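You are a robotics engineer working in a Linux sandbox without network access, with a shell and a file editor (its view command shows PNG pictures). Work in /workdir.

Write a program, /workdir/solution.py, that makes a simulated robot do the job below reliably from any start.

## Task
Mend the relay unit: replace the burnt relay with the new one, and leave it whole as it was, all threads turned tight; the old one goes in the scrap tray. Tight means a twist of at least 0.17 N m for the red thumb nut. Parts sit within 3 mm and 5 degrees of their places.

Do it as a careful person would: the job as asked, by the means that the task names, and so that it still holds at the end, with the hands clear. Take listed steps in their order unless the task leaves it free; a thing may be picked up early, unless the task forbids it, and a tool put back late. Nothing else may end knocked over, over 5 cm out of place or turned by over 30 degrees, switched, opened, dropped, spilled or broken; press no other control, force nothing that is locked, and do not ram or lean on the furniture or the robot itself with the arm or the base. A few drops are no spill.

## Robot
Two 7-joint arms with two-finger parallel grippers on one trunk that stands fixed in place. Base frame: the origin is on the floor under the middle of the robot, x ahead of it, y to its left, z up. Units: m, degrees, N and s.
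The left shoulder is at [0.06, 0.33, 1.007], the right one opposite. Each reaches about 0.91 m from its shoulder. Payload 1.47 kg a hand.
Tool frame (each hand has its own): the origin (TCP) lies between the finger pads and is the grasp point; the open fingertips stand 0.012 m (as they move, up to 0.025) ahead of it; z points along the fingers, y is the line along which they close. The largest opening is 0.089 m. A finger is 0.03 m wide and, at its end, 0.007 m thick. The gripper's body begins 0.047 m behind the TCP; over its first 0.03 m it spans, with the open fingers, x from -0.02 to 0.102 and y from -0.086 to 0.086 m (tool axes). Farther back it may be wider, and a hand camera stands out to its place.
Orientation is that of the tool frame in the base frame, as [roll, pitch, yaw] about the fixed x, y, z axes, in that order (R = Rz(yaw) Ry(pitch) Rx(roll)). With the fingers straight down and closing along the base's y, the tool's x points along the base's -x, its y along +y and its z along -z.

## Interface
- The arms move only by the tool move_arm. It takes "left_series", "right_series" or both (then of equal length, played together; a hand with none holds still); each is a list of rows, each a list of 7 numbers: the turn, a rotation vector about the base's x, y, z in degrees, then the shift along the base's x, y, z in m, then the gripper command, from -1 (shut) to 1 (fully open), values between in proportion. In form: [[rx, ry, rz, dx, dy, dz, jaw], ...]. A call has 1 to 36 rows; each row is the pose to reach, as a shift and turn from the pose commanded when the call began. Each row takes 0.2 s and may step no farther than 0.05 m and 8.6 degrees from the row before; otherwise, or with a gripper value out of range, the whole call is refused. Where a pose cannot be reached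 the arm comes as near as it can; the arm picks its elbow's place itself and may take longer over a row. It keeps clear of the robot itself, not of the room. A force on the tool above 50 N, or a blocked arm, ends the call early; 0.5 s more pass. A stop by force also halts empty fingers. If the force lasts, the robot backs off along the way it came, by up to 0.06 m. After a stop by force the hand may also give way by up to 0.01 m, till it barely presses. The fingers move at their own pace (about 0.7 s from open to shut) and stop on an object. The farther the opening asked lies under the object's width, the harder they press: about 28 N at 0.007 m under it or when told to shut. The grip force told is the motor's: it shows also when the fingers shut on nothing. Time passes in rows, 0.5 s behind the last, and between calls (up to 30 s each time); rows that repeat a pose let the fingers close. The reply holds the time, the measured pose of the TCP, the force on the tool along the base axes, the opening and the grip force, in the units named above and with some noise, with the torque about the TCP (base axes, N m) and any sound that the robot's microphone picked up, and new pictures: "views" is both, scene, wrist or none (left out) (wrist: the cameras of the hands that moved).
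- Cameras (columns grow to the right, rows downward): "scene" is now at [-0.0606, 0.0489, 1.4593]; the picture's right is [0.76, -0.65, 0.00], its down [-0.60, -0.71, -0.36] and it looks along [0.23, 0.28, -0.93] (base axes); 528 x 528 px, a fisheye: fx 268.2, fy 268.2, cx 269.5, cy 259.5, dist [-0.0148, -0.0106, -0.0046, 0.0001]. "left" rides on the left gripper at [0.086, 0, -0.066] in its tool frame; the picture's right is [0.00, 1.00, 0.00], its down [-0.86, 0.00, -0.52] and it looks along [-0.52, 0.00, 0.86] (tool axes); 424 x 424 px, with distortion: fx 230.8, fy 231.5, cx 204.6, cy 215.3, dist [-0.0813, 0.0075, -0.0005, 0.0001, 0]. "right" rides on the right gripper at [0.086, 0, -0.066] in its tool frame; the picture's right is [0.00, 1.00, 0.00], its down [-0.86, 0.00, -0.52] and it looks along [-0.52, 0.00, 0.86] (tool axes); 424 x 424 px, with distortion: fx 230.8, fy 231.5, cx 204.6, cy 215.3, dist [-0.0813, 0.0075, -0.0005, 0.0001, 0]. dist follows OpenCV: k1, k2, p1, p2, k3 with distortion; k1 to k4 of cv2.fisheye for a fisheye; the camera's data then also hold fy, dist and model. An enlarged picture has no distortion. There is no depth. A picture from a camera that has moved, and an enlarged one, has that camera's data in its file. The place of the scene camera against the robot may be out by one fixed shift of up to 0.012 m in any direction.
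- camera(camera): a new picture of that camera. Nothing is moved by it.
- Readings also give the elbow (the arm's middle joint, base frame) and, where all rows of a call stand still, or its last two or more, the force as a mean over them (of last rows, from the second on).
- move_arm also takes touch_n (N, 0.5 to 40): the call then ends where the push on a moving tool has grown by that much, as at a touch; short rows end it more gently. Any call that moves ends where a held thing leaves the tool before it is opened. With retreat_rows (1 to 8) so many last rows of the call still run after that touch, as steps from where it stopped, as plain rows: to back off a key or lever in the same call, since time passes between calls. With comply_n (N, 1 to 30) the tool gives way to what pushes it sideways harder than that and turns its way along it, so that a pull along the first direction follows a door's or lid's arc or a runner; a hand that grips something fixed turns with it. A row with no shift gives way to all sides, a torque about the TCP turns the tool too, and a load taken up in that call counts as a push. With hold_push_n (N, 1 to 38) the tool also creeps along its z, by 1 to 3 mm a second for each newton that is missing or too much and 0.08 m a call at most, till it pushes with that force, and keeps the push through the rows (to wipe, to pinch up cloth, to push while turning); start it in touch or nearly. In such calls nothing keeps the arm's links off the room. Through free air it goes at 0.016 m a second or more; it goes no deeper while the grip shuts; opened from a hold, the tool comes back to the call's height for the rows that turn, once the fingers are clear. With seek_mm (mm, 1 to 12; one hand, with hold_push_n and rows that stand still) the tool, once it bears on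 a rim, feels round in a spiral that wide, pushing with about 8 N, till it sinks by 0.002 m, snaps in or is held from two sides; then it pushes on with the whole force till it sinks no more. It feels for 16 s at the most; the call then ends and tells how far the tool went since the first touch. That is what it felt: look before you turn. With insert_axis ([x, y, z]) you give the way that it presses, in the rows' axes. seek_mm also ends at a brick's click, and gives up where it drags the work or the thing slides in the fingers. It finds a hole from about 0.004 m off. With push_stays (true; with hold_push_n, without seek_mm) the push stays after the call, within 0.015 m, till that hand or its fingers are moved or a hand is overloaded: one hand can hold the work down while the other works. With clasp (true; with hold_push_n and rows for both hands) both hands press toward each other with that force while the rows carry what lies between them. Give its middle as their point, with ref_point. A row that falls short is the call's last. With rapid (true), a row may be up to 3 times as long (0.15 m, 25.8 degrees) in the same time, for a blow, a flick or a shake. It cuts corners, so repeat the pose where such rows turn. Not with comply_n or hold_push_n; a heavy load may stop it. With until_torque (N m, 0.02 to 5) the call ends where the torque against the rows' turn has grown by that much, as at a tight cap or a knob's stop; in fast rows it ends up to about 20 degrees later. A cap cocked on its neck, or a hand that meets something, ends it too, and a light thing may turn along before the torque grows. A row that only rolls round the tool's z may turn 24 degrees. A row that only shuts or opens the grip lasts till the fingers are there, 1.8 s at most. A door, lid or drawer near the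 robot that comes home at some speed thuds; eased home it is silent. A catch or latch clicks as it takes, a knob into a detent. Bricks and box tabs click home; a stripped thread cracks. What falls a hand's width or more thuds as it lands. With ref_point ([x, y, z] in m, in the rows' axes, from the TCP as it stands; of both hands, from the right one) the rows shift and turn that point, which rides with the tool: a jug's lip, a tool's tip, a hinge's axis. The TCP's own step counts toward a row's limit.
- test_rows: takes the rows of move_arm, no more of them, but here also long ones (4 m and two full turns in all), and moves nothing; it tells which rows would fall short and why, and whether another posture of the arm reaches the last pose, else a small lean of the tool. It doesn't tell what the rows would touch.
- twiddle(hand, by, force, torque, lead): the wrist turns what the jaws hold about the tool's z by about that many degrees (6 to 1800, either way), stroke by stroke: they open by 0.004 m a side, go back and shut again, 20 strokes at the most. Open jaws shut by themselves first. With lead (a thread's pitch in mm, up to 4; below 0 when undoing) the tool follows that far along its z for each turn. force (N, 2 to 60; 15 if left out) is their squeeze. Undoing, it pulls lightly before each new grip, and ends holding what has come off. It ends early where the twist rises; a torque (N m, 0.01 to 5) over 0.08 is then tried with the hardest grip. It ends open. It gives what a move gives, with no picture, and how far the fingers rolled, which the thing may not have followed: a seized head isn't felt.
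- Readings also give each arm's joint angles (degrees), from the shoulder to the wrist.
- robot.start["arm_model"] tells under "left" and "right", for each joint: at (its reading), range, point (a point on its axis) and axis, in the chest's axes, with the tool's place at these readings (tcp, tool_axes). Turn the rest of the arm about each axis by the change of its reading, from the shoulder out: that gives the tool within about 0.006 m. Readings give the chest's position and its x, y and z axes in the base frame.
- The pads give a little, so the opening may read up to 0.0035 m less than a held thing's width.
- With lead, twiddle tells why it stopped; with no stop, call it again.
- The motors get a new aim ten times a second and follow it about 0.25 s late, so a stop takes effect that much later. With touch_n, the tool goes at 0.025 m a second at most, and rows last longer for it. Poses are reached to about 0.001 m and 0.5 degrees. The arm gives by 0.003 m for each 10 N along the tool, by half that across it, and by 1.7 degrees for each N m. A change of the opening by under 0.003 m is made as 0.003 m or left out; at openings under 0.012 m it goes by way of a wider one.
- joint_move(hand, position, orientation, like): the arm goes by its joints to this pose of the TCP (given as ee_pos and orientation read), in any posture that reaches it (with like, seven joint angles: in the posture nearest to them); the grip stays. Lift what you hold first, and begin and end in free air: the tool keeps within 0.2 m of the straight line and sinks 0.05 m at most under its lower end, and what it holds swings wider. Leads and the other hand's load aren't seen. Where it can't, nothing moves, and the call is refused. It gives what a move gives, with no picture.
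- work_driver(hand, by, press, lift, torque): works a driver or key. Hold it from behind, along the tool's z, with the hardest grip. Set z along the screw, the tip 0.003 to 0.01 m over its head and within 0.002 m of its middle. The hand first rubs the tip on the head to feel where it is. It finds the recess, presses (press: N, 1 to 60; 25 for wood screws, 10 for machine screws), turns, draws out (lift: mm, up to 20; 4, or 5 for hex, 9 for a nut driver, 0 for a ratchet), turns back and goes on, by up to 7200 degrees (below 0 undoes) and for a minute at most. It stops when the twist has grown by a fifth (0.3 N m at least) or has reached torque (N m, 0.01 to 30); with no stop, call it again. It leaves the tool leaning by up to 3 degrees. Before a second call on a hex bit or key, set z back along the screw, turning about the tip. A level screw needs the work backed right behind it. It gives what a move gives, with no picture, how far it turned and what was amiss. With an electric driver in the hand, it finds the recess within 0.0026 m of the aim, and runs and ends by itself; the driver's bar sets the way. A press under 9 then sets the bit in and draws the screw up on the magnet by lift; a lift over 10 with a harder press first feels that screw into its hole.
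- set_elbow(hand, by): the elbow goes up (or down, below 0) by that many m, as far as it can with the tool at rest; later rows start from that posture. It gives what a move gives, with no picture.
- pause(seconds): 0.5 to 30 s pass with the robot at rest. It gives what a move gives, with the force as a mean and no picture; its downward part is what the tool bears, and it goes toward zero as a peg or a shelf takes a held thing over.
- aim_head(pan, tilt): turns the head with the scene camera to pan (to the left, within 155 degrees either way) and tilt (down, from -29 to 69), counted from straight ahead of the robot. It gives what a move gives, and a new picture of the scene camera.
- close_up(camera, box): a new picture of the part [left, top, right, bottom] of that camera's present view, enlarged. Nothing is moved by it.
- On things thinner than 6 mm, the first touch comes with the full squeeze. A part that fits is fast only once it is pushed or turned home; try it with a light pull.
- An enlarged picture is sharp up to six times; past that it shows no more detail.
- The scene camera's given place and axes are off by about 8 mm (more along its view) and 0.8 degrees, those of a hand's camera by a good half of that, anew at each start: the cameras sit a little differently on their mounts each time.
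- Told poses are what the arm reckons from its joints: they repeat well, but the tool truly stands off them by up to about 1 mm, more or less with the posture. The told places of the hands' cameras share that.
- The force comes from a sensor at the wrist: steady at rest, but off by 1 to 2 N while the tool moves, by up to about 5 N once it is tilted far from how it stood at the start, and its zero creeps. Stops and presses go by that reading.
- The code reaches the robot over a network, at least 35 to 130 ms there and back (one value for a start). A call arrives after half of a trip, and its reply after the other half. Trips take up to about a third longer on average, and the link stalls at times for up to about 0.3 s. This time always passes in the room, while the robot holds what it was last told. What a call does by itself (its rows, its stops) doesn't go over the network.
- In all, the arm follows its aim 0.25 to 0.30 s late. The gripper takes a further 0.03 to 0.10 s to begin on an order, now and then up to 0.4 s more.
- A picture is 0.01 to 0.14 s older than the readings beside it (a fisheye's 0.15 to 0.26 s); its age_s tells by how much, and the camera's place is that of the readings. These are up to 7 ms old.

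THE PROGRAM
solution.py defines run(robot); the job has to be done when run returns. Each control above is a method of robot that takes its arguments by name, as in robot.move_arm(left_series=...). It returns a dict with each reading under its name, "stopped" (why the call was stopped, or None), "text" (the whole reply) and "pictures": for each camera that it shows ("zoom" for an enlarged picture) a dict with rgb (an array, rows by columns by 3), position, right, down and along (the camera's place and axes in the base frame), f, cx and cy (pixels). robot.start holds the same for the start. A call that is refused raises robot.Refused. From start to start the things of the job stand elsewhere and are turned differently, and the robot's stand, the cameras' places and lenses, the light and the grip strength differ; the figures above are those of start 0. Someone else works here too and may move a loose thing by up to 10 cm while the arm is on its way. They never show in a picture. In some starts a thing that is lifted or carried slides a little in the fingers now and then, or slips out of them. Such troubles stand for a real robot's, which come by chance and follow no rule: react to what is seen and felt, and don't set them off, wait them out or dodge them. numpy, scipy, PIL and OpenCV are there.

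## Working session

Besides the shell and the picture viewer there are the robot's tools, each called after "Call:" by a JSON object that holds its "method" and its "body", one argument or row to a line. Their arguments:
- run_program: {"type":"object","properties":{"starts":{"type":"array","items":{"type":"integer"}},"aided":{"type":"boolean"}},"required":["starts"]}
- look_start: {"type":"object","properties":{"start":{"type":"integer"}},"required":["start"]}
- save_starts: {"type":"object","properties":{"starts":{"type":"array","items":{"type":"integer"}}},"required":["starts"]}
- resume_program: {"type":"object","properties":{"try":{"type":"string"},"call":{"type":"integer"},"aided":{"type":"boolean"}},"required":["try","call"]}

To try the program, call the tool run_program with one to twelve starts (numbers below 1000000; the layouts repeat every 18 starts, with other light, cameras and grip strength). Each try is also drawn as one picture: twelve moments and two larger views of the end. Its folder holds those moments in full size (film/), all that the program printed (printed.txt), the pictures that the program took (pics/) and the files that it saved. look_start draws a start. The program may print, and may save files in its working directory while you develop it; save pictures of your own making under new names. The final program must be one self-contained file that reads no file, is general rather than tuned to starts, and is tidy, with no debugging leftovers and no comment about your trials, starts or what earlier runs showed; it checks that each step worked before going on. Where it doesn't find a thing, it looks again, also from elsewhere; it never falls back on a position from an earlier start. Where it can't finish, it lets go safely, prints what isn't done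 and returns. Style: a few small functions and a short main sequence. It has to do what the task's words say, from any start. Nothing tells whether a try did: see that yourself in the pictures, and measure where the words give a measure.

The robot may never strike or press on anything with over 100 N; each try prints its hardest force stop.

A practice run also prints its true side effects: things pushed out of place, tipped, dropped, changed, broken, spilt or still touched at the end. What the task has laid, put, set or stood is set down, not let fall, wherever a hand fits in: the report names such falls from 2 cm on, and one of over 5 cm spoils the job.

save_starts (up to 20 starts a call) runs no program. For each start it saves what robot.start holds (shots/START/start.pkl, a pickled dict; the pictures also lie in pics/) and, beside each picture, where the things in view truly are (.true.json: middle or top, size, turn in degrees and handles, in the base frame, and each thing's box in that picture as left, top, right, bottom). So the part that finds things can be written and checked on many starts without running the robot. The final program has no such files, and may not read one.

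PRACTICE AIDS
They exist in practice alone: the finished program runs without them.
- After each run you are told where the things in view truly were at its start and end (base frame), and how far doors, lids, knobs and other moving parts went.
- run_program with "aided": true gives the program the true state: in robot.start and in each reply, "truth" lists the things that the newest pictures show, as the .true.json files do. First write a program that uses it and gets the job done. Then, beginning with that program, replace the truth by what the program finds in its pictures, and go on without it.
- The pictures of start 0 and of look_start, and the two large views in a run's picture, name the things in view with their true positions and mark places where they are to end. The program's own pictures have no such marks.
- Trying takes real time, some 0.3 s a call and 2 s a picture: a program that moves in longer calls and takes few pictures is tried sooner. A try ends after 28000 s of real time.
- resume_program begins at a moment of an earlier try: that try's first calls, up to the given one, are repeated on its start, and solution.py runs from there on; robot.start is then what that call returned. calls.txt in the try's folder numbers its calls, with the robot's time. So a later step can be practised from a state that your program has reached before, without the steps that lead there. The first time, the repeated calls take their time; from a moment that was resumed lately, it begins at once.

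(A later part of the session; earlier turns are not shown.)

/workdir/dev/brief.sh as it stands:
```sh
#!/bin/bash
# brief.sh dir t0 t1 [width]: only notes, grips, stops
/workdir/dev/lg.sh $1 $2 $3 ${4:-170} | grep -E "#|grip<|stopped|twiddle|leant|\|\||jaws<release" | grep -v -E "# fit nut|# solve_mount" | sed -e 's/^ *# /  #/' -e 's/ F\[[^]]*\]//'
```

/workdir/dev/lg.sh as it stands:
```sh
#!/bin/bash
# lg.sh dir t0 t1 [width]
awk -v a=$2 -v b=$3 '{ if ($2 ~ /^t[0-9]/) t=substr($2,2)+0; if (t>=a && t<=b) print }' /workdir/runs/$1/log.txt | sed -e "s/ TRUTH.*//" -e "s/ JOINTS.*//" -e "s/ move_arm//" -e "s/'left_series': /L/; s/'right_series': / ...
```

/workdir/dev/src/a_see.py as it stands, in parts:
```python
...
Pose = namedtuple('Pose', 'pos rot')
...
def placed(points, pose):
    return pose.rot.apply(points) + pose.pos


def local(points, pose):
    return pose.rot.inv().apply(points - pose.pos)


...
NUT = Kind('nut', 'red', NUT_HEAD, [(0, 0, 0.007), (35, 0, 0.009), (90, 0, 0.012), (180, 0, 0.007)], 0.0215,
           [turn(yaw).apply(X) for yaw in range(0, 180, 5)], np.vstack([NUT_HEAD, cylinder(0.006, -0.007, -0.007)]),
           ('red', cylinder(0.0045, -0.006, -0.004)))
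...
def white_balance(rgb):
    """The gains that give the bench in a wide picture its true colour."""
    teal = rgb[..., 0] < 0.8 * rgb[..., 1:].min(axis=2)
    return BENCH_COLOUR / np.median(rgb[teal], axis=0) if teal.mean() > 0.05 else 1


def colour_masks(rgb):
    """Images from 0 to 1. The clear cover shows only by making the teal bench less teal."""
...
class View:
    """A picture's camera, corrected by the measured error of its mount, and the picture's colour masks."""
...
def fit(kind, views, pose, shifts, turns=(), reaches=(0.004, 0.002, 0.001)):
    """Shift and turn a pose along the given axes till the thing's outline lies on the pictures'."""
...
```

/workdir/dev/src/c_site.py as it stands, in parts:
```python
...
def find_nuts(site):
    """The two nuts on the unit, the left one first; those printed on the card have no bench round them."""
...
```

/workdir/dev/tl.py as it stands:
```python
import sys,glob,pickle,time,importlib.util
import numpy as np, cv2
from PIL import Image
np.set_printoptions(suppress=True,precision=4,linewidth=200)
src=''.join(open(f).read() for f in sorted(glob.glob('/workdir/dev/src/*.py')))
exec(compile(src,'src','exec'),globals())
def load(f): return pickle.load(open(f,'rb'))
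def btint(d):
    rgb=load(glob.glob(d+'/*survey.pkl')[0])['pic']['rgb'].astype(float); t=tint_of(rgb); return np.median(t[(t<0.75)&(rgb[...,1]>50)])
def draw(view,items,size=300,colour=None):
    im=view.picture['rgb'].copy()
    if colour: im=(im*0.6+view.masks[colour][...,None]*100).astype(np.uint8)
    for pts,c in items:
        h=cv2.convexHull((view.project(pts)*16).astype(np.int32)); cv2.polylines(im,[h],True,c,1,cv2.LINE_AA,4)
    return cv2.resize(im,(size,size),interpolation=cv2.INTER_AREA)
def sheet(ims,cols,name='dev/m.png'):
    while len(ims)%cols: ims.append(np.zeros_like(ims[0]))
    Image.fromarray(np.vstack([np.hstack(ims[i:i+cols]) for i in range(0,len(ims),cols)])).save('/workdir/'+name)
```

View /workdir/runs/012_start30/film.png

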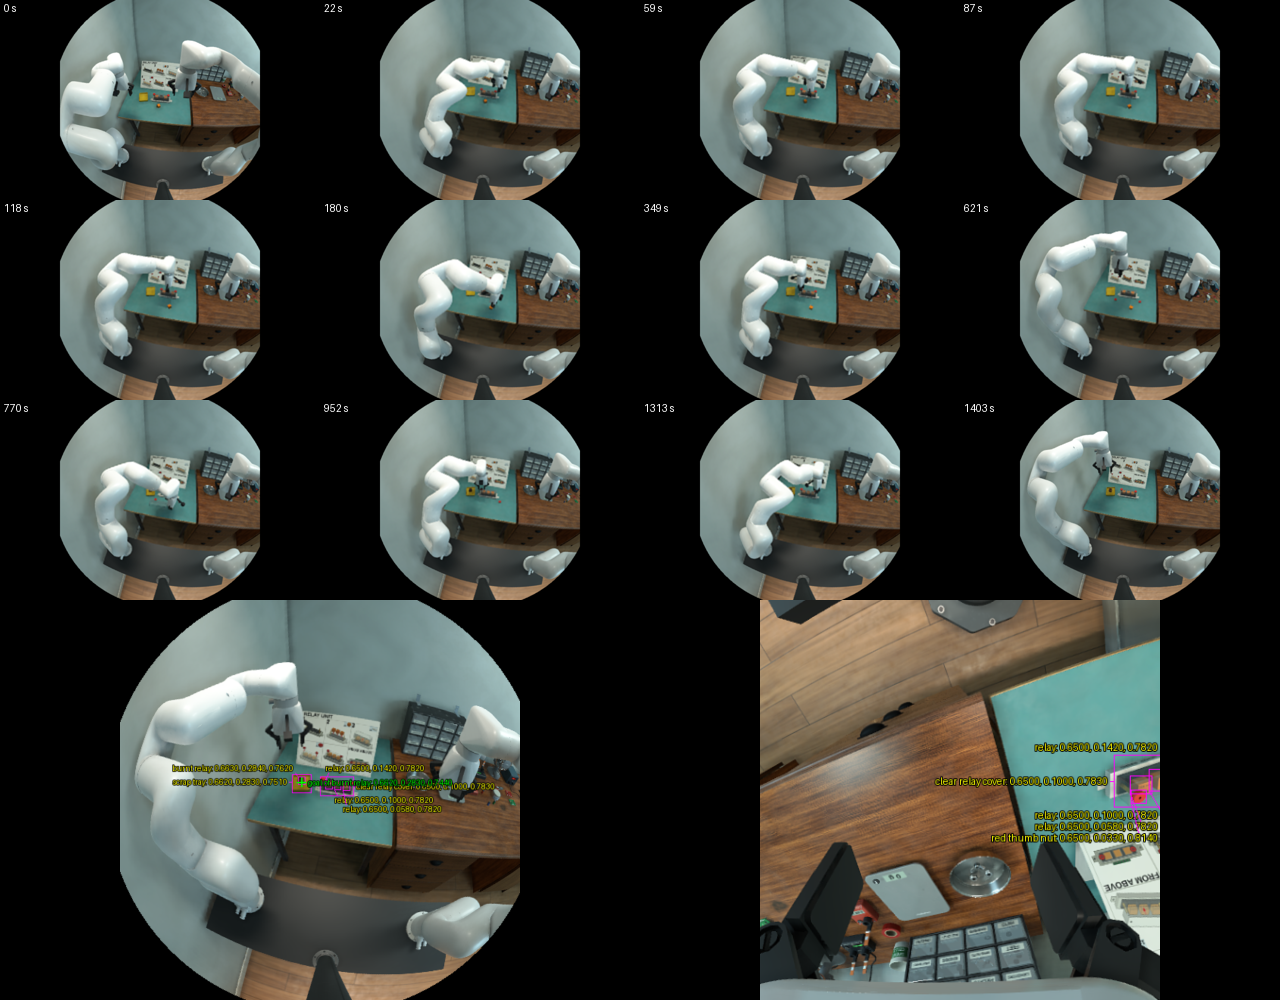

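```bash
cd /workdir; dev/brief.sh 012_start29 1100 1300 230; grep -E "seat<plug|feel<plug" runs/012_start36/log.txt | cut -c1-330 | sed 's/JOINTS.*//'; for d in runs/012_*; do echo $d; dev/lg.sh $(basename $d) 0 2000 240| grep -E "seat<put_(nut|cover)_on" | grep -v "touch_n: 3.*gap [0-9.]* F[^|]*$" | sed -e 's/ F\[[^]]*\]//' -e 's/the left tool went since the first touch//' | cut -c1-170; done
```

```text
  #best_pose nut -> (P([0.5909,0.0831,0.747],yaw 106,tip 0),0.8665)
  #plan_grasp nut -> G(left,[0.0,0.0,21.5],[86.0,0.0,0.0],0.042)
358 t1116.4 jaws<grip<take<pick {L1} [0.5912,0.0828,0.7684] [86,0,0] gap 0.024
  #bring nut -> 0.8404
364 t1127.4 feel<seat<put_nut_on {L25,touch_n: 2.5} [0.6523,0.1322,0.8381] [120,0,0] gap 0.0236 || stopped in row 21 touch
  #seat  -> True
366 t1132.4 jaws<release<put_nut_on {L1} [0.6527,0.1317,0.8379] [15,0,0] gap 0.0356
  #nut_rise  -> None
  #best_pose nut -> (P([0.6594,-0.0556,0.747],yaw 119,tip 0),0.8546)
  #plan_grasp nut -> None
  #plan_grasp nut -> G(right,[0.0,0.0,21.5],[-91.0,0.0,0.0],0.042)
392 t1179.2 jaws<grip<take<pick {R1} [0.6592,-0.0555,0.7683] [-91,0,0] gap 0.0252
396 t1189.7 feel<put<move_aside<make_ready {R25,touch_n: 2.5} [0.5011,0.1518,0.7685] [-120,0,0] gap 0.0252 || stopped in row 13 (right hand) touch
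397 t1190.7 jaws<release<put<move_aside {R1} [0.501,0.1517,0.7685] [-120,0,0] gap 0.0368
  #best_pose nut -> (P([0.5009,0.1513,0.747],yaw 76,tip 0),0.8641)
  #plan_grasp nut -> G(left,[0.0,0.0,21.5],[96.0,0.0,0.0],0.042)
414 t1215.3 jaws<grip<take<pick {L1} [0.5006,0.1512,0.7684] [96,0,0] gap 0.0248
  #bring nut -> 0.8404
420 t1226.2 feel<seat<put_nut_on {L25,touch_n: 2.5} [0.6509,0.1345,0.8435] [120,0,0] gap 0.0248 || stopped in row 17 touch
421 t1233.7 seat<put_nut_on {L5,hold_push_n: 8,seek_mm: 4} [0.65,0.1346,0.8394] [120,0,0] gap 0.0248 || the left tool went since the first touch: [-0.0008,0.0002,-0.0037] | stopped in row 5: it sank and bears again
  #seat  -> True
423 t1238.3 jaws<release<put_nut_on {L1} [0.6501,0.1351,0.8373] [15,0,0] gap 0.0368
  #nut_rise  -> 0.0046
432 t1253.8 feel<twiddle<put_nut_on {L6,touch_n: 4} [0.6507,0.1345,0.8403] [75,0,0] gap 0.038
433 t1257.4 twiddle<put_nut_on {L15} [0.6509,0.1342,0.8404] [-172,0,0] gap 0.038
434 t1261.0 twiddle<put_nut_on {L15} [0.6509,0.1354,0.8406] [-60,0,0] gap 0.038
435 t1270.4 twiddle<put_nut_on twiddle {by: 225,force: 30,lead: 0.8,torque: 0.25} [0.6504,0.134,0.84] [75,0,0] gap 0.0376 || fingers rolled: 225.0 | strokes: 2
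436 t1274.2 twiddle<put_nut_on {L16} [0.6513,0.1348,0.8401] [-169,0,0] gap 0.0376
437 t1277.8 twiddle<put_nut_on {L15} [0.6512,0.1346,0.8396] [-60,0,0] gap 0.0376
438 t1287.0 twiddle<put_nut_on twiddle {by: 225,force: 30,lead: 0.8,torque: 0.25} [0.65,0.1335,0.8396] [75,0,0] gap 0.038 || fingers rolled: 225.0 | strokes: 2
439 t1290.8 twiddle<put_nut_on {L16} [0.6504,0.1337,0.8393] [-169,0,0] gap 0.038
440 t1294.4 twiddle<put_nut_on {L15} [0.6508,0.135,0.8398] [-60,0,0] gap 0.038
224 t732.7 feel<seat<plug_in_new_relay move_arm {'left_series': 8, 'touch_n': 3} [0.601, 0.1486, 0.8207] [90, 0, 0] gap 0.028 F[-0.4, -0.3, -0.6] 
225 t735.0 feel<seat<plug_in_new_relay move_arm {'left_series': 25, 'touch_n': 2.5} [0.6001, 0.1488, 0.8148] [90, 0, 0] gap 0.028 F[-1.4, 0.4, -0.7] || stopped in row 9 (left hand): the force on the tool changed by as much as was asked; the commanded pose now lies on the row's line, as far along as the tool got 
226 t743.3 seat<plug_in_new_relay move_arm {'left_series': 5, 'hold_push_n': 8, 'seek_mm': 4} [0.5979, 0.1497, 0.809] [90, 1, -3] gap 0.028 F[-0.3, 0.0, 0.1] || the left tool went since the first touch: [-0.0024, 0.0007, -0.0027] | stopped in row 5 (left hand): it sank and bears again, or is held from two sides; the commanded po
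227 t747.5 feel<plug_in_new_relay move_arm {'left_series': 19, 'touch_n': 25} [0.5984, 0.1493, 0.8056] [90, 0, -2] gap 0.028 F[0.4, 0.0, 0.3] || heard: snap | stopped in row 18 (left hand): the force on the tool changed by as much as was asked; the commanded pose now lies on the row's line, as far along as the tool got 
228 t749.8 feel<plug_in_new_relay move_arm {'left_series': 17, 'touch_n': 8} [0.5981, 0.1495, 0.8058] [90, 1, -3] gap 0.028 F[-0.4, -0.5, -0.9] || stopped in row 9 (left hand): the force on the tool changed by as much as was asked; the commanded pose now lies on the row's line, as far along as the tool got 
229 t752.8 feel<plug_in_new_relay move_arm {'left_series': 16, 'touch_n': 20} [0.5981, 0.1494, 0.8057] [90, 1, -3] gap 0.028 F[-0.5, -0.5, 0.6] || stopped in row 12 (left hand): the force on the tool changed by as much as was asked; the commanded pose now lies on the row's line, as far along as the tool got 
runs/012_start21
260 t824.8 feel<seat<put_cover_on {L25,touch_n: 2.5} [0.5999,0.1504,0.8179] [90,0,0] gap 0.052 || stopped in row 9 touch
261 t842.8 seat<put_cover_on {L5,hold_push_n: 8,seek_mm: 4} [0.5999,0.1494,0.8075] [91,0,0] gap 0.052 || : [-0.0005,-0.0004,-0.0003]
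294 t897.9 feel<seat<put_nut_on {L25,touch_n: 2.5} [0.5997,0.2177,0.8398] [120,0,0] gap 0.0248 || stopped in row 19 touch
367 t1140.4 feel<seat<put_nut_on {L25,touch_n: 2.5} [0.5996,0.0841,0.8401] [120,0,0] gap 0.0237 || stopped in row 18 touch
runs/012_start23
285 t864.5 feel<seat<put_cover_on {L25,touch_n: 2.5} [0.5486,0.1008,0.814] [90,0,0] gap 0.052 || stopped in row 12 touch
286 t882.1 seat<put_cover_on {L5,hold_push_n: 8,seek_mm: 4} [0.5495,0.1001,0.8075] [90,0,0] gap 0.052 || : [0.0005,0.0,-0.0002]
319 t938.0 feel<seat<put_nut_on {L25,touch_n: 2.5} [0.5495,0.1678,0.8397] [120,0,0] gap 0.0248 || stopped in row 18 touch
392 t1183.6 feel<seat<put_nut_on {L25,touch_n: 2.5} [0.549,0.0337,0.8427] [120,0,0] gap 0.0245 || stopped in row 17 touch
393 t1189.9 seat<put_nut_on {L5,hold_push_n: 8,seek_mm: 4} [0.5486,0.0346,0.8398] [120,1,-1] gap 0.0239 || : [-0.0008,0.0004,0.0] | stopped in row 5: it sank and bears ag
runs/012_start26
263 t822.5 feel<seat<put_cover_on {L25,touch_n: 2.5} [0.6003,0.0991,0.8076] [90,0,0] gap 0.0521 || stopped in row 20 touch
296 t877.9 feel<seat<put_nut_on {L25,touch_n: 2.5} [0.5999,0.1666,0.8407] [120,0,0] gap 0.024 || stopped in row 19 touch
368 t1121.0 feel<seat<put_nut_on {L25,touch_n: 2.5} [0.6007,0.0321,0.8423] [120,0,0] gap 0.0248 || stopped in row 17 touch
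runs/012_start27
356 t1010.7 feel<seat<put_cover_on {L25,touch_n: 2.5} [0.651,0.1002,0.8175] [90,0,0] gap 0.052 || stopped in row 10 touch
357 t1028.8 seat<put_cover_on {L5,hold_push_n: 8,seek_mm: 4} [0.651,0.0999,0.8067] [90,-1,1] gap 0.052 || : [0.0004,-0.0001,-0.0001]
390 t1085.2 feel<seat<put_nut_on {L25,touch_n: 2.5} [0.6502,0.168,0.8429] [120,0,0] gap 0.0245 || stopped in row 17 touch
391 t1090.7 seat<put_nut_on {L5,hold_push_n: 8,seek_mm: 4} [0.6497,0.1678,0.8394] [120,0,0] gap 0.0239 || : [-0.0005,-0.0001,-0.0033] | stopped in row 5: it sank and bear
464 t1337.2 feel<seat<put_nut_on {L25,touch_n: 2.5} [0.6504,0.0326,0.8407] [120,0,0] gap 0.0245 || stopped in row 18 touch
runs/012_start28
258 t822.1 feel<seat<put_cover_on {L25,touch_n: 2.5} [0.5507,0.0982,0.8178] [90,0,0] gap 0.0519 || stopped in row 9 touch
259 t839.8 seat<put_cover_on {L5,hold_push_n: 8,seek_mm: 4} [0.5507,0.0996,0.808] [90,1,0] gap 0.0519 || : [0.0001,0.0007,-0.0004]
292 t895.2 feel<seat<put_nut_on {L25,touch_n: 2.5} [0.551,0.1656,0.8436] [120,0,0] gap 0.0248 || stopped in row 16 touch
293 t901.7 seat<put_nut_on {L5,hold_push_n: 8,seek_mm: 4} [0.5503,0.1663,0.8402] [120,0,0] gap 0.0248 || : [-0.0009,0.0008,-0.0033] | stopped in row 5: it sank and bears 
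366 t1146.1 feel<seat<put_nut_on {L25,touch_n: 2.5} [0.5508,0.0315,0.843] [120,0,0] gap 0.0239 || stopped in row 16 touch
367 t1153.0 seat<put_nut_on {L5,hold_push_n: 8,seek_mm: 4} [0.5501,0.0321,0.8392] [120,0,0] gap 0.0237 || : [-0.0007,0.0009,-0.0038] | stopped in row 5: it sank and bears
runs/012_start29
258 t826.0 feel<seat<put_cover_on {L25,touch_n: 2.5} [0.6508,0.2022,0.8081] [90,0,0] gap 0.052 || stopped in row 20 touch
291 t881.4 feel<seat<put_nut_on {L25,touch_n: 2.5} [0.6498,0.2689,0.8398] [120,0,0] gap 0.0248 || stopped in row 18 touch
364 t1127.4 feel<seat<put_nut_on {L25,touch_n: 2.5} [0.6523,0.1322,0.8381] [120,0,0] gap 0.0236 || stopped in row 21 touch
420 t1226.2 feel<seat<put_nut_on {L25,touch_n: 2.5} [0.6509,0.1345,0.8435] [120,0,0] gap 0.0248 || stopped in row 17 touch
421 t1233.7 seat<put_nut_on {L5,hold_push_n: 8,seek_mm: 4} [0.65,0.1346,0.8394] [120,0,0] gap 0.0248 || : [-0.0008,0.0002,-0.0037] | stopped in row 5: it sank and bears a
runs/012_start30
284 t855.8 feel<seat<put_cover_on {L25,touch_n: 2.5} [0.6508,0.099,0.8126] [90,0,0] gap 0.052 || stopped in row 14 touch
285 t873.2 seat<put_cover_on {L5,hold_push_n: 8,seek_mm: 4} [0.6506,0.0993,0.8079] [90,0,0] gap 0.052 || : [-0.0002,0.0003,-0.0002]
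318 t928.5 feel<seat<put_nut_on {L25,touch_n: 2.5} [0.6505,0.1662,0.8394] [120,0,0] gap 0.0237 || stopped in row 19 touch
391 t1170.5 feel<seat<put_nut_on {L25,touch_n: 2.5} [0.6505,0.032,0.8407] [120,0,0] gap 0.0243 || stopped in row 19 touch
runs/012_start33
257 t822.3 feel<seat<put_cover_on {L25,touch_n: 2.5} [0.6496,0.1994,0.8079] [90,0,0] gap 0.0519 || stopped in row 20 touch
290 t877.5 feel<seat<put_nut_on {L25,touch_n: 2.5} [0.6498,0.2659,0.8429] [120,0,0] gap 0.0252 || stopped in row 17 touch
291 t883.5 seat<put_nut_on {L5,hold_push_n: 8,seek_mm: 4} [0.6499,0.2662,0.8393] [120,1,-1] gap 0.0249 || : [-0.0004,0.0002,-0.0002] | stopped in row 5: it sank and bears
363 t1126.6 feel<seat<put_nut_on {L25,touch_n: 2.5} [0.6496,0.1317,0.8428] [120,0,0] gap 0.0249 || stopped in row 17 touch
364 t1132.3 seat<put_nut_on {L5,hold_push_n: 8,seek_mm: 4} [0.6498,0.1322,0.8395] [120,1,-1] gap 0.0243 || : [-0.0004,0.0002,-0.0002] | stopped in row 5: it sank and bear
runs/012_start35
270 t828.5 feel<seat<put_cover_on {L25,touch_n: 2.5} [0.5504,0.0982,0.8076] [90,0,0] gap 0.052 || stopped in row 20 touch
303 t881.8 feel<seat<put_nut_on {L25,touch_n: 2.5} [0.551,0.165,0.8429] [120,0,0] gap 0.0244 || stopped in row 16 touch
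304 t888.7 seat<put_nut_on {L5,hold_push_n: 8,seek_mm: 4} [0.5503,0.166,0.8393] [120,0,0] gap 0.024 || : [-0.0008,0.001,-0.0035] | stopped in row 5: it sank and bears aga
377 t1132.3 feel<seat<put_nut_on {L25,touch_n: 2.5} [0.5508,0.0317,0.8417] [120,0,0] gap 0.0248 || stopped in row 17 touch
runs/012_start36
258 t812.9 feel<seat<put_cover_on {L25,touch_n: 2.5} [0.6006,0.1494,0.8074] [90,0,0] gap 0.052 || stopped in row 20 touch
291 t868.1 feel<seat<put_nut_on {L25,touch_n: 2.5} [0.6,0.2169,0.8393] [120,0,0] gap 0.024 || stopped in row 18 touch
363 t1111.7 feel<seat<put_nut_on {L25,touch_n: 2.5} [0.6007,0.0827,0.842] [120,0,0] gap 0.0248 || stopped in row 17 touch
runs/012_start38
259 t819.8 feel<seat<put_cover_on {L25,touch_n: 2.5} [0.6004,0.1009,0.8075] [90,0,0] gap 0.0521 || stopped in row 20 touch
292 t875.5 feel<seat<put_nut_on {L25,touch_n: 2.5} [0.5993,0.1681,0.8404] [120,0,0] gap 0.0241 || stopped in row 19 touch
365 t1122.1 feel<seat<put_nut_on {L25,touch_n: 2.5} [0.5992,0.0337,0.84] [120,0,0] gap 0.0249 || stopped in row 18 touch
runs/012_start52
270 t834.7 feel<seat<put_cover_on {L25,touch_n: 2.5} [0.6005,0.2012,0.8076] [90,0,0] gap 0.052 || stopped in row 19 touch
303 t890.9 feel<seat<put_nut_on {L25,touch_n: 2.5} [0.5994,0.268,0.8399] [120,0,0] gap 0.0248 || stopped in row 18 touch
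376 t1137.2 feel<seat<put_nut_on {L25,touch_n: 2.5} [0.6002,0.1338,0.8428] [120,0,0] gap 0.024 || stopped in row 17 touch
377 t1143.9 seat<put_nut_on {L5,hold_push_n: 8,seek_mm: 4} [0.6,0.1342,0.8391] [120,0,1] gap 0.024 || : [-0.0002,0.0004,-0.0034] | stopped in row 5: it sank and bears aga
```

```bash
cd /workdir; awk '$1>=355 && $1<=370 || /# (fit nut|solve)/' runs/012_start29/log.txt | sed -e 's/ JOINTS.*TRUTH/ TRUTH/' -e 's/ JOINTS.*//' | cut -c1-420 | tail -32; grep solve_mount runs/012_start29/log.txt; grep -h "# solve_mount" runs/012_*/log.txt | wc -l; grep solve_mount runs/012*/log.txt | cut -c1-100; ls runs/012_start29/036*
```

```text
      # fit nut -> (P([0.6507, 0.1347, 0.814],yaw 0,tip 0),0.8616)
      # fit nut -> (P([0.6507, 0.1347, 0.817],yaw 0,tip 0),0.0000)
      # fit nut -> (P([0.6504, 0.2686, 0.817],yaw 0,tip 0),0.0000)
      # fit nut -> (P([0.5808, 0.3326, 0.747],yaw 123,tip 0),0.8439)
      # fit nut -> (P([0.6509, 0.2691, 0.8376],yaw 120,tip 0),0.8092)
      # fit nut -> (P([0.6504, 0.2686, 0.8187],yaw 0,tip 0),0.8830)
      # fit nut -> (P([0.6504, 0.2686, 0.8142],yaw 0,tip 0),0.8784)
      # fit nut -> (P([0.6507, 0.1347, 0.817],yaw 0,tip 0),0.0000)
355 t1110.5 look<pick<bring<put_nut_on close_up {} TRUTH clear relay cover [0.651, 0.2, 0.783] -90.0 0; relay [0.65, 0.242, 0.782] -90.0 0; relay [0.65, 0.2, 0.782] -90.0 0; relay [0.65, 0.158, 0.782] -90.0 0; red thumb nut [0.65, 0.267, 0.814] -45.0 0; red thumb nut [0.59, 0.081, 0.747] -62.0 0; burnt relay [0.61, 0.429, 0.762] -90.0 0; scrap tray [0.608, 0.428, 0.751] -87.0 0
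      # fit nut -> (P([0.5907, 0.0831, 0.747],yaw 106,tip 0),0.8664)
356 t1113.0 travel<take<pick<bring move_arm {'left_series': 5} [0.5908, 0.0832, 0.7932] [86, 0, 0] gap 0.042 F[-0.2, 0.4, 0.3]
357 t1115.0 feel<take<pick<bring move_arm {'left_series': 7, 'touch_n': 4} [0.591, 0.0829, 0.7682] [86, 0, 0] gap 0.042 F[-0.3, 0.5, 0.2]
358 t1116.4 jaws<grip<take<pick move_arm {'left_series': 1} [0.5912, 0.0828, 0.7684] [86, 0, 0] gap 0.024 F[-0.2, 0.1, 0.2]
359 t1117.6 feel<take<pick<bring move_arm {'left_series': 3, 'touch_n': 8} [0.5907, 0.0832, 0.7769] [86, 0, 0] gap 0.024 F[-0.2, 0.3, -0.2]
360 t1120.8 travel<bring<put_nut_on move_arm {'left_series': 13} [0.6507, 0.1343, 0.8594] [120, 0, 0] gap 0.0236 F[-0.3, 0.3, 0.0]
361 t1120.8 look<bring<put_nut_on close_up {} TRUTH clear relay cover [0.651, 0.2, 0.783] -90.0 0; relay [0.65, 0.242, 0.782] -90.0 0; relay [0.65, 0.2, 0.782] -90.0 0; relay [0.65, 0.158, 0.782] -90.0 0; red thumb nut [0.65, 0.267, 0.814] -45.0 0; red thumb nut [0.651, 0.132, 0.841] -25.0 1; burnt relay [0.61, 0.429, 0.762] -90.0 0; scrap tray [0.608, 0.428, 0.751] -87.0 0
      # fit nut -> (P([0.6497, 0.1369, 0.838],yaw 120,tip 0),0.8103)
362 t1121.7 bring<put_nut_on move_arm {'left_series': 1} [0.6522, 0.1323, 0.8593] [120, 0, 0] gap 0.0236 F[-0.2, 0.6, 0.1]
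363 t1122.5 feel<seat<put_nut_on move_arm {'left_series': 1, 'touch_n': 3} [0.6523, 0.1324, 0.856] [120, 0, 0] gap 0.0236 F[-0.2, 0.3, 0.1]
364 t1127.4 feel<seat<put_nut_on move_arm {'left_series': 25, 'touch_n': 2.5} [0.6523, 0.1322, 0.8381] [120, 0, 0] gap 0.0236 F[0.0, 0.3, 0.7] || stopped in row 21 (left hand): the force on the tool changed by as much as was asked; the commanded pose now lies on the row's line, as far along as the tool got
365 t1131.0 put_nut_on move_arm {'left_series': 15, 'hold_push_n': 4} [0.6529, 0.1317, 0.838] [15, 0, 0] gap 0.0236 F[-0.9, -0.4, 4.6]
366 t1132.4 jaws<release<put_nut_on move_arm {'left_series': 1} [0.6527, 0.1317, 0.8379] [15, 0, 0] gap 0.0356 F[-0.4, 0.3, 0.2]
367 t1133.4 release<put_nut_on move_arm {'left_series': 2} [0.6517, 0.1326, 0.8703] [15, 0, 0] gap 0.0356 F[-0.2, 0.4, -0.2]
368 t1137.4 travel<rise<survey<put_nut_on move_arm {'left_series': 15} [0.6001, 0.2024, 0.8972] [90, 0, 0] gap 0.0 F[-0.3, 0.3, 0.1]
369 t1140.1 swing<rise<survey<put_nut_on joint_move {} [0.53, 0.2515, 1.0899] [0, 0, 0] gap 0.0 F[0.1, 0.1, -0.2]
370 t1140.1 look<survey<put_nut_on close_up {} TRUTH clear relay cover [0.651, 0.2, 0.783] -90.0 0; relay [0.65, 0.242, 0.782] -90.0 0; relay [0.65, 0.2, 0.782] -90.0 0; relay [0.65, 0.158, 0.782] -90.0 0; red thumb nut [0.65, 0.267, 0.814] -45.0 0; red thumb nut [0.658, -0.057, 0.747] -107.0 0; burnt relay [0.61, 0.429, 0.762] -90.0 0; scrap tray [0.608, 0.428, 0.751] -87.0 0
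      # fit nut -> (P([0.6507, 0.1347, 0.817],yaw 0,tip 0),0.0000)
      # fit nut -> (P([0.6601, -0.0607, 0.747],yaw 119,tip 0),0.8057)
      # fit nut -> (P([0.5008, 0.1515, 0.747],yaw 76,tip 0),0.8647)
      # fit nut -> (P([0.6516, 0.1352, 0.838],yaw 120,tip 0),0.6755)
      # fit nut -> (P([0.6507, 0.1347, 0.8186],yaw 0,tip 0),0.8761)
      # fit nut -> (P([0.6507, 0.1347, 0.8143],yaw 0,tip 0),0.8714)
      # solve_mount  -> ([-0.002, -0.0013, 0.0013, -0.0014, -0.0026, 0.0014],([0.6504, 0.2686, 0.814],[0.6507, 0.1347, 0.814]))
12
runs/012_start21/log.txt:      # solve_mount  -> ([0.0049, -0.0085, 0.0054, -0.002, 0.002, 0.0003],(
runs/012_start23/log.txt:      # solve_mount  -> ([0.0016, -0.0065, -0.003, -0.0004, -0.0008, 0.0065
runs/012_start26/log.txt:      # solve_mount  -> ([0.0035, -0.0072, -0.0006, 0.0005, -0.0029, -0.001
runs/012_start27/log.txt:      # solve_mount  -> ([-0.0035, -0.0004, -0.0067, 0.0023, 0.0025, -0.003
runs/012_start28/log.txt:      # solve_mount  -> ([-0.0012, -0.0034, -0.0062, 0.001, 0.0022, 0.0104]
runs/012_start29/log.txt:      # solve_mount  -> ([-0.002, -0.0013, 0.0013, -0.0014, -0.0026, 0.0014
runs/012_start30/log.txt:      # solve_mount  -> ([0.0003, -0.0044, 0.0016, 0.0024, 0.0026, -0.0072]
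runs/012_start33/log.txt:      # solve_mount  -> ([-0.0031, 0.0155, -0.0017, -0.0019, -0.0004, -0.01
runs/012_start35/log.txt:      # solve_mount  -> ([0.0082, 0.0022, 0.0049, 0.0019, 0.0021, -0.0034],
runs/012_start36/log.txt:      # solve_mount  -> ([-0.0072, 0.0056, -0.0014, 0.0012, -0.0014, -0.002
runs/012_start38/log.txt:      # solve_mount  -> ([0.0012, 0.0003, -0.0, 0.0033, 0.0035, -0.0171],([
runs/012_start52/log.txt:      # solve_mount  -> ([0.002, 0.0013, 0.0012, -0.0062, 0.0038, -0.0069],
runs/012_start29/0361_bring.jpg
runs/012_start29/0361_bring.pkl
```

```bash
cd /workdir; dev/lg.sh 012_start21 890 905 200; sed -n 294,299p runs/012_start21/calls.txt | cut -c1-200; cat > solution.py <<'E'
def run(robot):
    def show(r): print(r['left_ee_pos'], r['left_orientation'], r['left_contact_force'], r['left_finger_gap'], r['stopped'])
    show(robot.start)
    for n in (3, 5):
        show(robot.move_arm(left_series=[[0,0,0,0,0,0.0006*k,-1] for k in range(1,18)], touch_n=n))
    show(robot.move_arm(left_series=[[0,0,0,0,0,0,-0.1]]))
    show(robot.move_arm(left_series=[[0,0,0,0,0,0.03,-0.1]], views='wrist'))
E
```

```text
290 t891.7 travel<bring<put_nut_on {L14} [0.6001,0.2176,0.8592] [120,0,0] gap 0.0248 F[-0.2,0.2,-0.4]
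291 t891.7 look<bring<put_nut_on
      # fit nut -> (P([0.6007,0.2177,0.838],yaw 120,tip 0),0.8259)
292 t892.6 bring<put_nut_on {L1} [0.5999,0.2178,0.8591] [120,0,0] gap 0.0248 F[-0.2,0.1,-0.5]
      # bring nut -> 0.8401
293 t893.6 feel<seat<put_nut_on {L1,touch_n: 3} [0.5999,0.218,0.856] [120,0,0] gap 0.0248 F[-0.1,0.2,-0.4]
294 t897.9 feel<seat<put_nut_on {L25,touch_n: 2.5} [0.5997,0.2177,0.8398] [120,0,0] gap 0.0248 F[-0.3,0.3,-0.3] || stopped in row 19 touch
      # seat  -> True
295 t901.5 put_nut_on {L15,hold_push_n: 4} [0.6007,0.2175,0.8394] [15,0,0] gap 0.0248 F[0.6,-1.0,4.3]
296 t902.9 jaws<release<put_nut_on {L1} [0.6006,0.2175,0.8393] [15,0,0] gap 0.0368 F[-0.2,0.3,-0.4]
297 t903.9 release<put_nut_on {L2} [0.5993,0.2183,0.8712] [15,0,0] gap 0.0368 F[-0.2,0.1,-0.4]
294 893.6 s move_arm
295 897.9 s move_arm
296 901.5 s move_arm
297 902.9 s move_arm
298 903.9 s move_arm
299 907.7 s move_arm
```

Call:
{"method": "resume_program", "body": {
  "try": "012_start21",
  "call": 296,
  "aided": true
}}

```text
start 21: the program ran to its end; ended at 906 s after 4 calls; force stops 0; side effects: none; picture: runs/013_start21/film.png
truly, at the start (base frame, m): clear relay cover middle [0.6, 0.15, 0.783], turned -90.0 degrees; relay middle [0.6, 0.192, 0.782], turned -90.0 degrees; relay middle [0.472, 0.165, 0.754], turned 90.0 degrees; relay middle [0.6, 0.108, 0.782], turned -90.0 degrees; red thumb nut middle [0.6, 0.217, 0.814], turned -90.0 degrees; red thumb nut middle [0.6, 0.083, 0.814], turned -90.0 degrees; burnt relay middle [0.6, 0.15, 0.782], turned -90.0 degrees; switcher scrap top [0.541, 0.373, 0.744], turned -72.0 degrees; scrap tray middle [0.541, 0.373, 0.751], turned -72.0 degrees
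truly, at the end (base frame, m): clear relay cover middle [0.6, 0.15, 0.784], turned -90.0 degrees; relay middle [0.6, 0.192, 0.782], turned -90.0 degrees; relay middle [0.6, 0.15, 0.782], turned -90.0 degrees; relay middle [0.6, 0.108, 0.782], turned -90.0 degrees; red thumb nut middle [0.6, 0.217, 0.819], turned -113.0 degrees; red thumb nut middle [0.54, 0.03, 0.747], turned -62.0 degrees; burnt relay middle [0.542, 0.374, 0.762], turned -90.0 degrees; switcher scrap top [0.541, 0.373, 0.744], turned -72.0 degrees; scrap tray middle [0.541, 0.373, 0.751], turned -72.0 degrees; relay unit leaflet middle [0.816, 0.139, 0.873], turned -80.0 degrees; wing nut middle [0.702, -0.27, 0.784], turned -90.0 degrees; steel parts dish middle [0.72, -0.27, 0.781], turned -90.0 degrees; nut middle [0.738, -0.25, 0.778], turned -80.0 degrees; nut middle [0.74, -0.29, 0.778], turned -50.0 degrees
[0.6009, 0.2176, 0.8396] [-179.7, 0.3, -164.9] [0.6, -1.0, 4.3] 0.0248 None
[0.6009, 0.2175, 0.8396] [-180.0, 0.3, -164.9] [0.8, -0.5, 0.0] 0.0248 stopped in row 5 (left hand): the force on the tool changed by as much as was asked; the commanded pose now lies on the row's line, as far along as the tool got
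[0.6009, 0.2175, 0.8396] [-180.0, 0.3, -164.8] [0.7, -0.5, -0.3] 0.0248 stopped in row 3 (left hand): the force on the tool changed by as much as was asked; the commanded pose now lies on the row's line, as far along as the tool got
[0.5995, 0.2183, 0.8394] [-180.0, 0.3, -164.8] [0.0, 0.3, -0.3] 0.04 None
[0.5997, 0.2181, 0.8699] [-180.0, 0.3, -164.8] [0.0, 0.0, -0.4] 0.04 None
```

```bash
cd /workdir; cat > dev/t_x.py <<'E'
from tl import *
ims=[]
for d in sorted(glob.glob('runs/012_*')+glob.glob('runs/011_*')):
    for f in sorted(glob.glob(d+'/*_bring.pkl')):
        D=load(f); a=D['arms']['left']
        g=a.get('gains'); 
        if g is None: g=white_balance(load(glob.glob(d+'/*find_nuts.pkl')[0])['pic']['rgb'])
        v=View(D['pic'],a['mount'],colour_masks(g*D['pic']['rgb'])); hand=Pose(a['pos'],Rotation.from_matrix(a['rot']))
        T=min((t for t in D['truth'] if 'thumb' in t['name']),key=lambda t:np.linalg.norm(t['centre']-a['pos']))
        held=Pose(a['pos']-0.0215*Z,hand.rot)
        p2,s2=fit(NUT,[v],held,hand.rot.apply([X,Y]))
        ray=(held.pos-v.eye)/0.04
        p3,s3=fit(NUT,[v],p2,[*hand.rot.apply([X,Y]),ray],(),(0.002,0.001))
        f3=lambda p:(local(p,hand)*1e3+[0,0,21.5]).round(1)
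        print(f[5:21],'true',f3(np.array(T['centre'])),T['tilt'],'2dof',f3(p2.pos),round(s2,2),'3dof',f3(p3.pos),round(s3,2))
        if len(ims)<8 and ('29' in d or '012_start2' in d): ims.append(draw(v,[(placed(NUT.corners,p3),(0,255,0))],380))
sheet(ims,4)
E
python3 dev/t_x.py
```

```text
011_start18/0269 true [-0.3  0.2  0.3] 1 2dof [ 0.  -0.4  0. ] 0.81 3dof [ 1.4 -0.4 -1.5] 0.83
011_start18/0314 true [-0.2  0.5 -0.4] 1 2dof [ 0.4 -0.4  0. ] 0.81 3dof [ 1.9 -0.5 -1.6] 0.83
011_start19/0268 true [ 1.4  0.6 -0.5] 0 2dof [0.1 0.1 0. ] 0.75 3dof [ 2.1  0.1 -1.9] 0.78
011_start19/0313 true [ 0.2  0.1 -0.7] 2 2dof [-0.7  0.2  0. ] 0.79 3dof [ 1.4  0.2 -2. ] 0.82
011_start20/0270 true [ 1.5  1.4 -2.6] 0 2dof [-0.3 -0.4  0. ] 0.79 3dof [ 1.9 -0.4 -2.2] 0.82
011_start20/0315 true [ 1.2  1.  -1.9] 0 2dof [ 0.3 -1.   0. ] 0.84 3dof [ 1.3 -1.1 -1. ] 0.85
011_start22/0297 true [-0.9 -0.2  0.5] 2 2dof [-0.2 -0.6  0. ] 0.82 3dof [ 1.1 -0.5 -1.2] 0.83
011_start22/0343 true [-0.6 -0.4  0.6] 1 2dof [-0.2 -0.3  0. ] 0.83 3dof [ 0.5 -0.2 -0.7] 0.83
011_start24/0277 true [ 0. -0. -0.] 1 2dof [-1.4 -0.8  0. ] 0.77 3dof [ 1.3 -0.9 -2.7] 0.81
011_start24/0322 true [ 0.2 -0.3  0.4] 2 2dof [-0.5 -0.8  0. ] 0.77 3dof [ 1.8 -0.9 -2.3] 0.8
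011_start25/0298 true [ 0.7 -0.4  0.2] 2 2dof [ 0.3 -0.4  0. ] 0.79 3dof [ 1.9 -0.3 -1.5] 0.81
011_start25/0343 true [ 0.8 -0.6 -0. ] 0 2dof [-0.2 -0.4  0. ] 0.75 3dof [ 2.3 -0.4 -2.4] 0.79
011_start31/0268 true [-0.5 -0.2 -0.3] 0 2dof [-0.3 -0.6  0. ] 0.8 3dof [-0.1 -0.6 -0.3] 0.8
011_start31/0313 true [-0.3  0.3 -0.4] 0 2dof [-0.5 -0.7  0. ] 0.78 3dof [ 0.7 -0.7 -1.2] 0.79
011_start32/0271 true [-0.5  0.4  0.4] 0 2dof [-0.2  1.1  0. ] 0.78 3dof [ 1.7  1.1 -1.8] 0.8
011_start32/0316 true [-0.3  0.2  0.5] 0 2dof [0.7 1.  0. ] 0.77 3dof [ 2.1  1.1 -1.3] 0.78
011_start34/0326 true [-0.5  0.  -0.1] 1 2dof [-0.1 -0.4  0. ] 0.8 3dof [ 1.8 -0.4 -2.1] 0.83
011_start34/0371 true [-0.9  0.2  0.1] 1 2dof [ 0.5 -0.1  0. ] 0.76 3dof [ 2.7 -0.2 -2.4] 0.79
011_start35/0297 true [1.1 0.  0.7] 1 2dof [ 0.3 -1.   0. ] 0.8 3dof [ 2.2 -1.  -1.9] 0.82
011_start35/0356 true [ 0.3 -0.6  0.1] 1 2dof [-0.3 -0.9  0. ] 0.77 3dof [ 2.1 -1.  -2.5] 0.81
012_start21/0291 true [-0.9 -0.5  0.3] 1 2dof [ 0.1 -0.5  0. ] 0.83 3dof [ 1.  -0.5 -0.9] 0.84
012_start21/0364 true [-1.4  0.2  0.3] 0 2dof [-0.5 -0.3  0. ] 0.78 3dof [ 0.7 -0.3 -1.2] 0.79
012_start23/0316 true [-1.1  0.1  1. ] 1 2dof [0.9 0.8 0. ] 0.78 3dof [ 2.4  0.8 -1.4] 0.8
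012_start23/0389 true [-1.8  0.1  0.6] 1 2dof [0.6 0.3 0. ] 0.75 3dof [ 1.8  0.2 -1.2] 0.77
012_start26/0293 true [-0.2  0.1 -0.4] 0 2dof [-0.3  0.2  0. ] 0.78 3dof [ 1.9  0.1 -2.1] 0.81
012_start26/0365 true [ 0.3 -0.2  0. ] 1 2dof [ 0.2 -0.1  0. ] 0.8 3dof [ 2.1 -0.1 -1.8] 0.82
012_start27/0387 true [-1.3  0.1  0.6] 2 2dof [-1. -1.  0.] 0.84 3dof [ 0.5 -1.  -1.6] 0.86
012_start27/0461 true [ 0.4  0.6 -0.4] 1 2dof [-0.4 -0.8  0. ] 0.77 3dof [ 2.1 -1.  -2.5] 0.81
012_start28/0289 true [ 0.8 -0.6 -0.4] 1 2dof [-0.1 -0.5  0. ] 0.84 3dof [ 1.2 -0.6 -1.3] 0.85
012_start28/0363 true [1.1 0.4 0. ] 2 2dof [ 0.3 -0.5  0. ] 0.7 3dof [ 3.1 -0.7 -2.6] 0.75
012_start29/0288 true [-2.1  0.4  0.6] 1 2dof [ 0.  -0.6  0. ] 0.81 3dof [ 1.5 -0.5 -1.4] 0.83
012_start29/0361 true [-2.1  0.9  3.1] 1 2dof [ 2.9 -0.5  0. ] 0.81 3dof [ 1.9 -0.5  0.9] 0.82
012_start29/0417 true [-1.3  0.9  0.1] 2 2dof [ 0.4 -0.7  0. ] 0.68 3dof [ 2.6 -0.8 -2.1] 0.7
012_start30/0315 true [ 1.3 -0.3  0.4] 3 2dof [0.5 0.1 0. ] 0.78 3dof [ 3.  -0.  -2.6] 0.82
012_start30/0388 true [ 1.  -0.3  0.1] 1 2dof [-0.1 -0.4  0. ] 0.78 3dof [ 2.3 -0.6 -2.6] 0.82
012_start33/0287 true [ 1.2 -0.2  1.2] 1 2dof [0.9 0.6 0. ] 0.76 3dof [ 3.3  0.7 -2.3] 0.79
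012_start33/0360 true [ 1.  -0.6  0.5] 2 2dof [1.1 0.7 0. ] 0.79 3dof [ 3.1  0.7 -2. ] 0.81
012_start35/0300 true [1.8 0.1 1.1] 2 2dof [ 0.7 -0.8  0. ] 0.81 3dof [ 2.3 -0.8 -1.6] 0.83
012_start35/0374 true [0.6 0.2 0.8] 2 2dof [-0.1 -0.6  0. ] 0.8 3dof [ 1.7 -0.7 -1.8] 0.82
012_start36/0288 true [0.8 0.1 0.8] 1 2dof [-0.2 -0.5  0. ] 0.82 3dof [ 1.4 -0.5 -1.6] 0.84
012_start36/0360 true [ 0.1 -0.5  1.1] 1 2dof [-0.1 -0.4  0. ] 0.82 3dof [ 1.2 -0.4 -1.3] 0.84
012_start38/0289 true [-0.8 -0.   0. ] 0 2dof [-0.3 -0.3  0. ] 0.71 3dof [ 3.  -0.6 -3.6] 0.76
012_start38/0362 true [-0.9 -0.   0.2] 2 2dof [ 0.  -0.2  0. ] 0.76 3dof [ 2.3 -0.3 -2.5] 0.79
012_start52/0300 true [-1.4  0.5  0.4] 0 2dof [ 0.1 -0.7  0. ] 0.83 3dof [ 1.5 -0.5 -1.6] 0.84
012_start52/0373 true [-1.5  0.6  1. ] 1 2dof [ 0.3 -0.2  0. ] 0.81 3dof [ 1.7 -0.1 -1.5] 0.82
```

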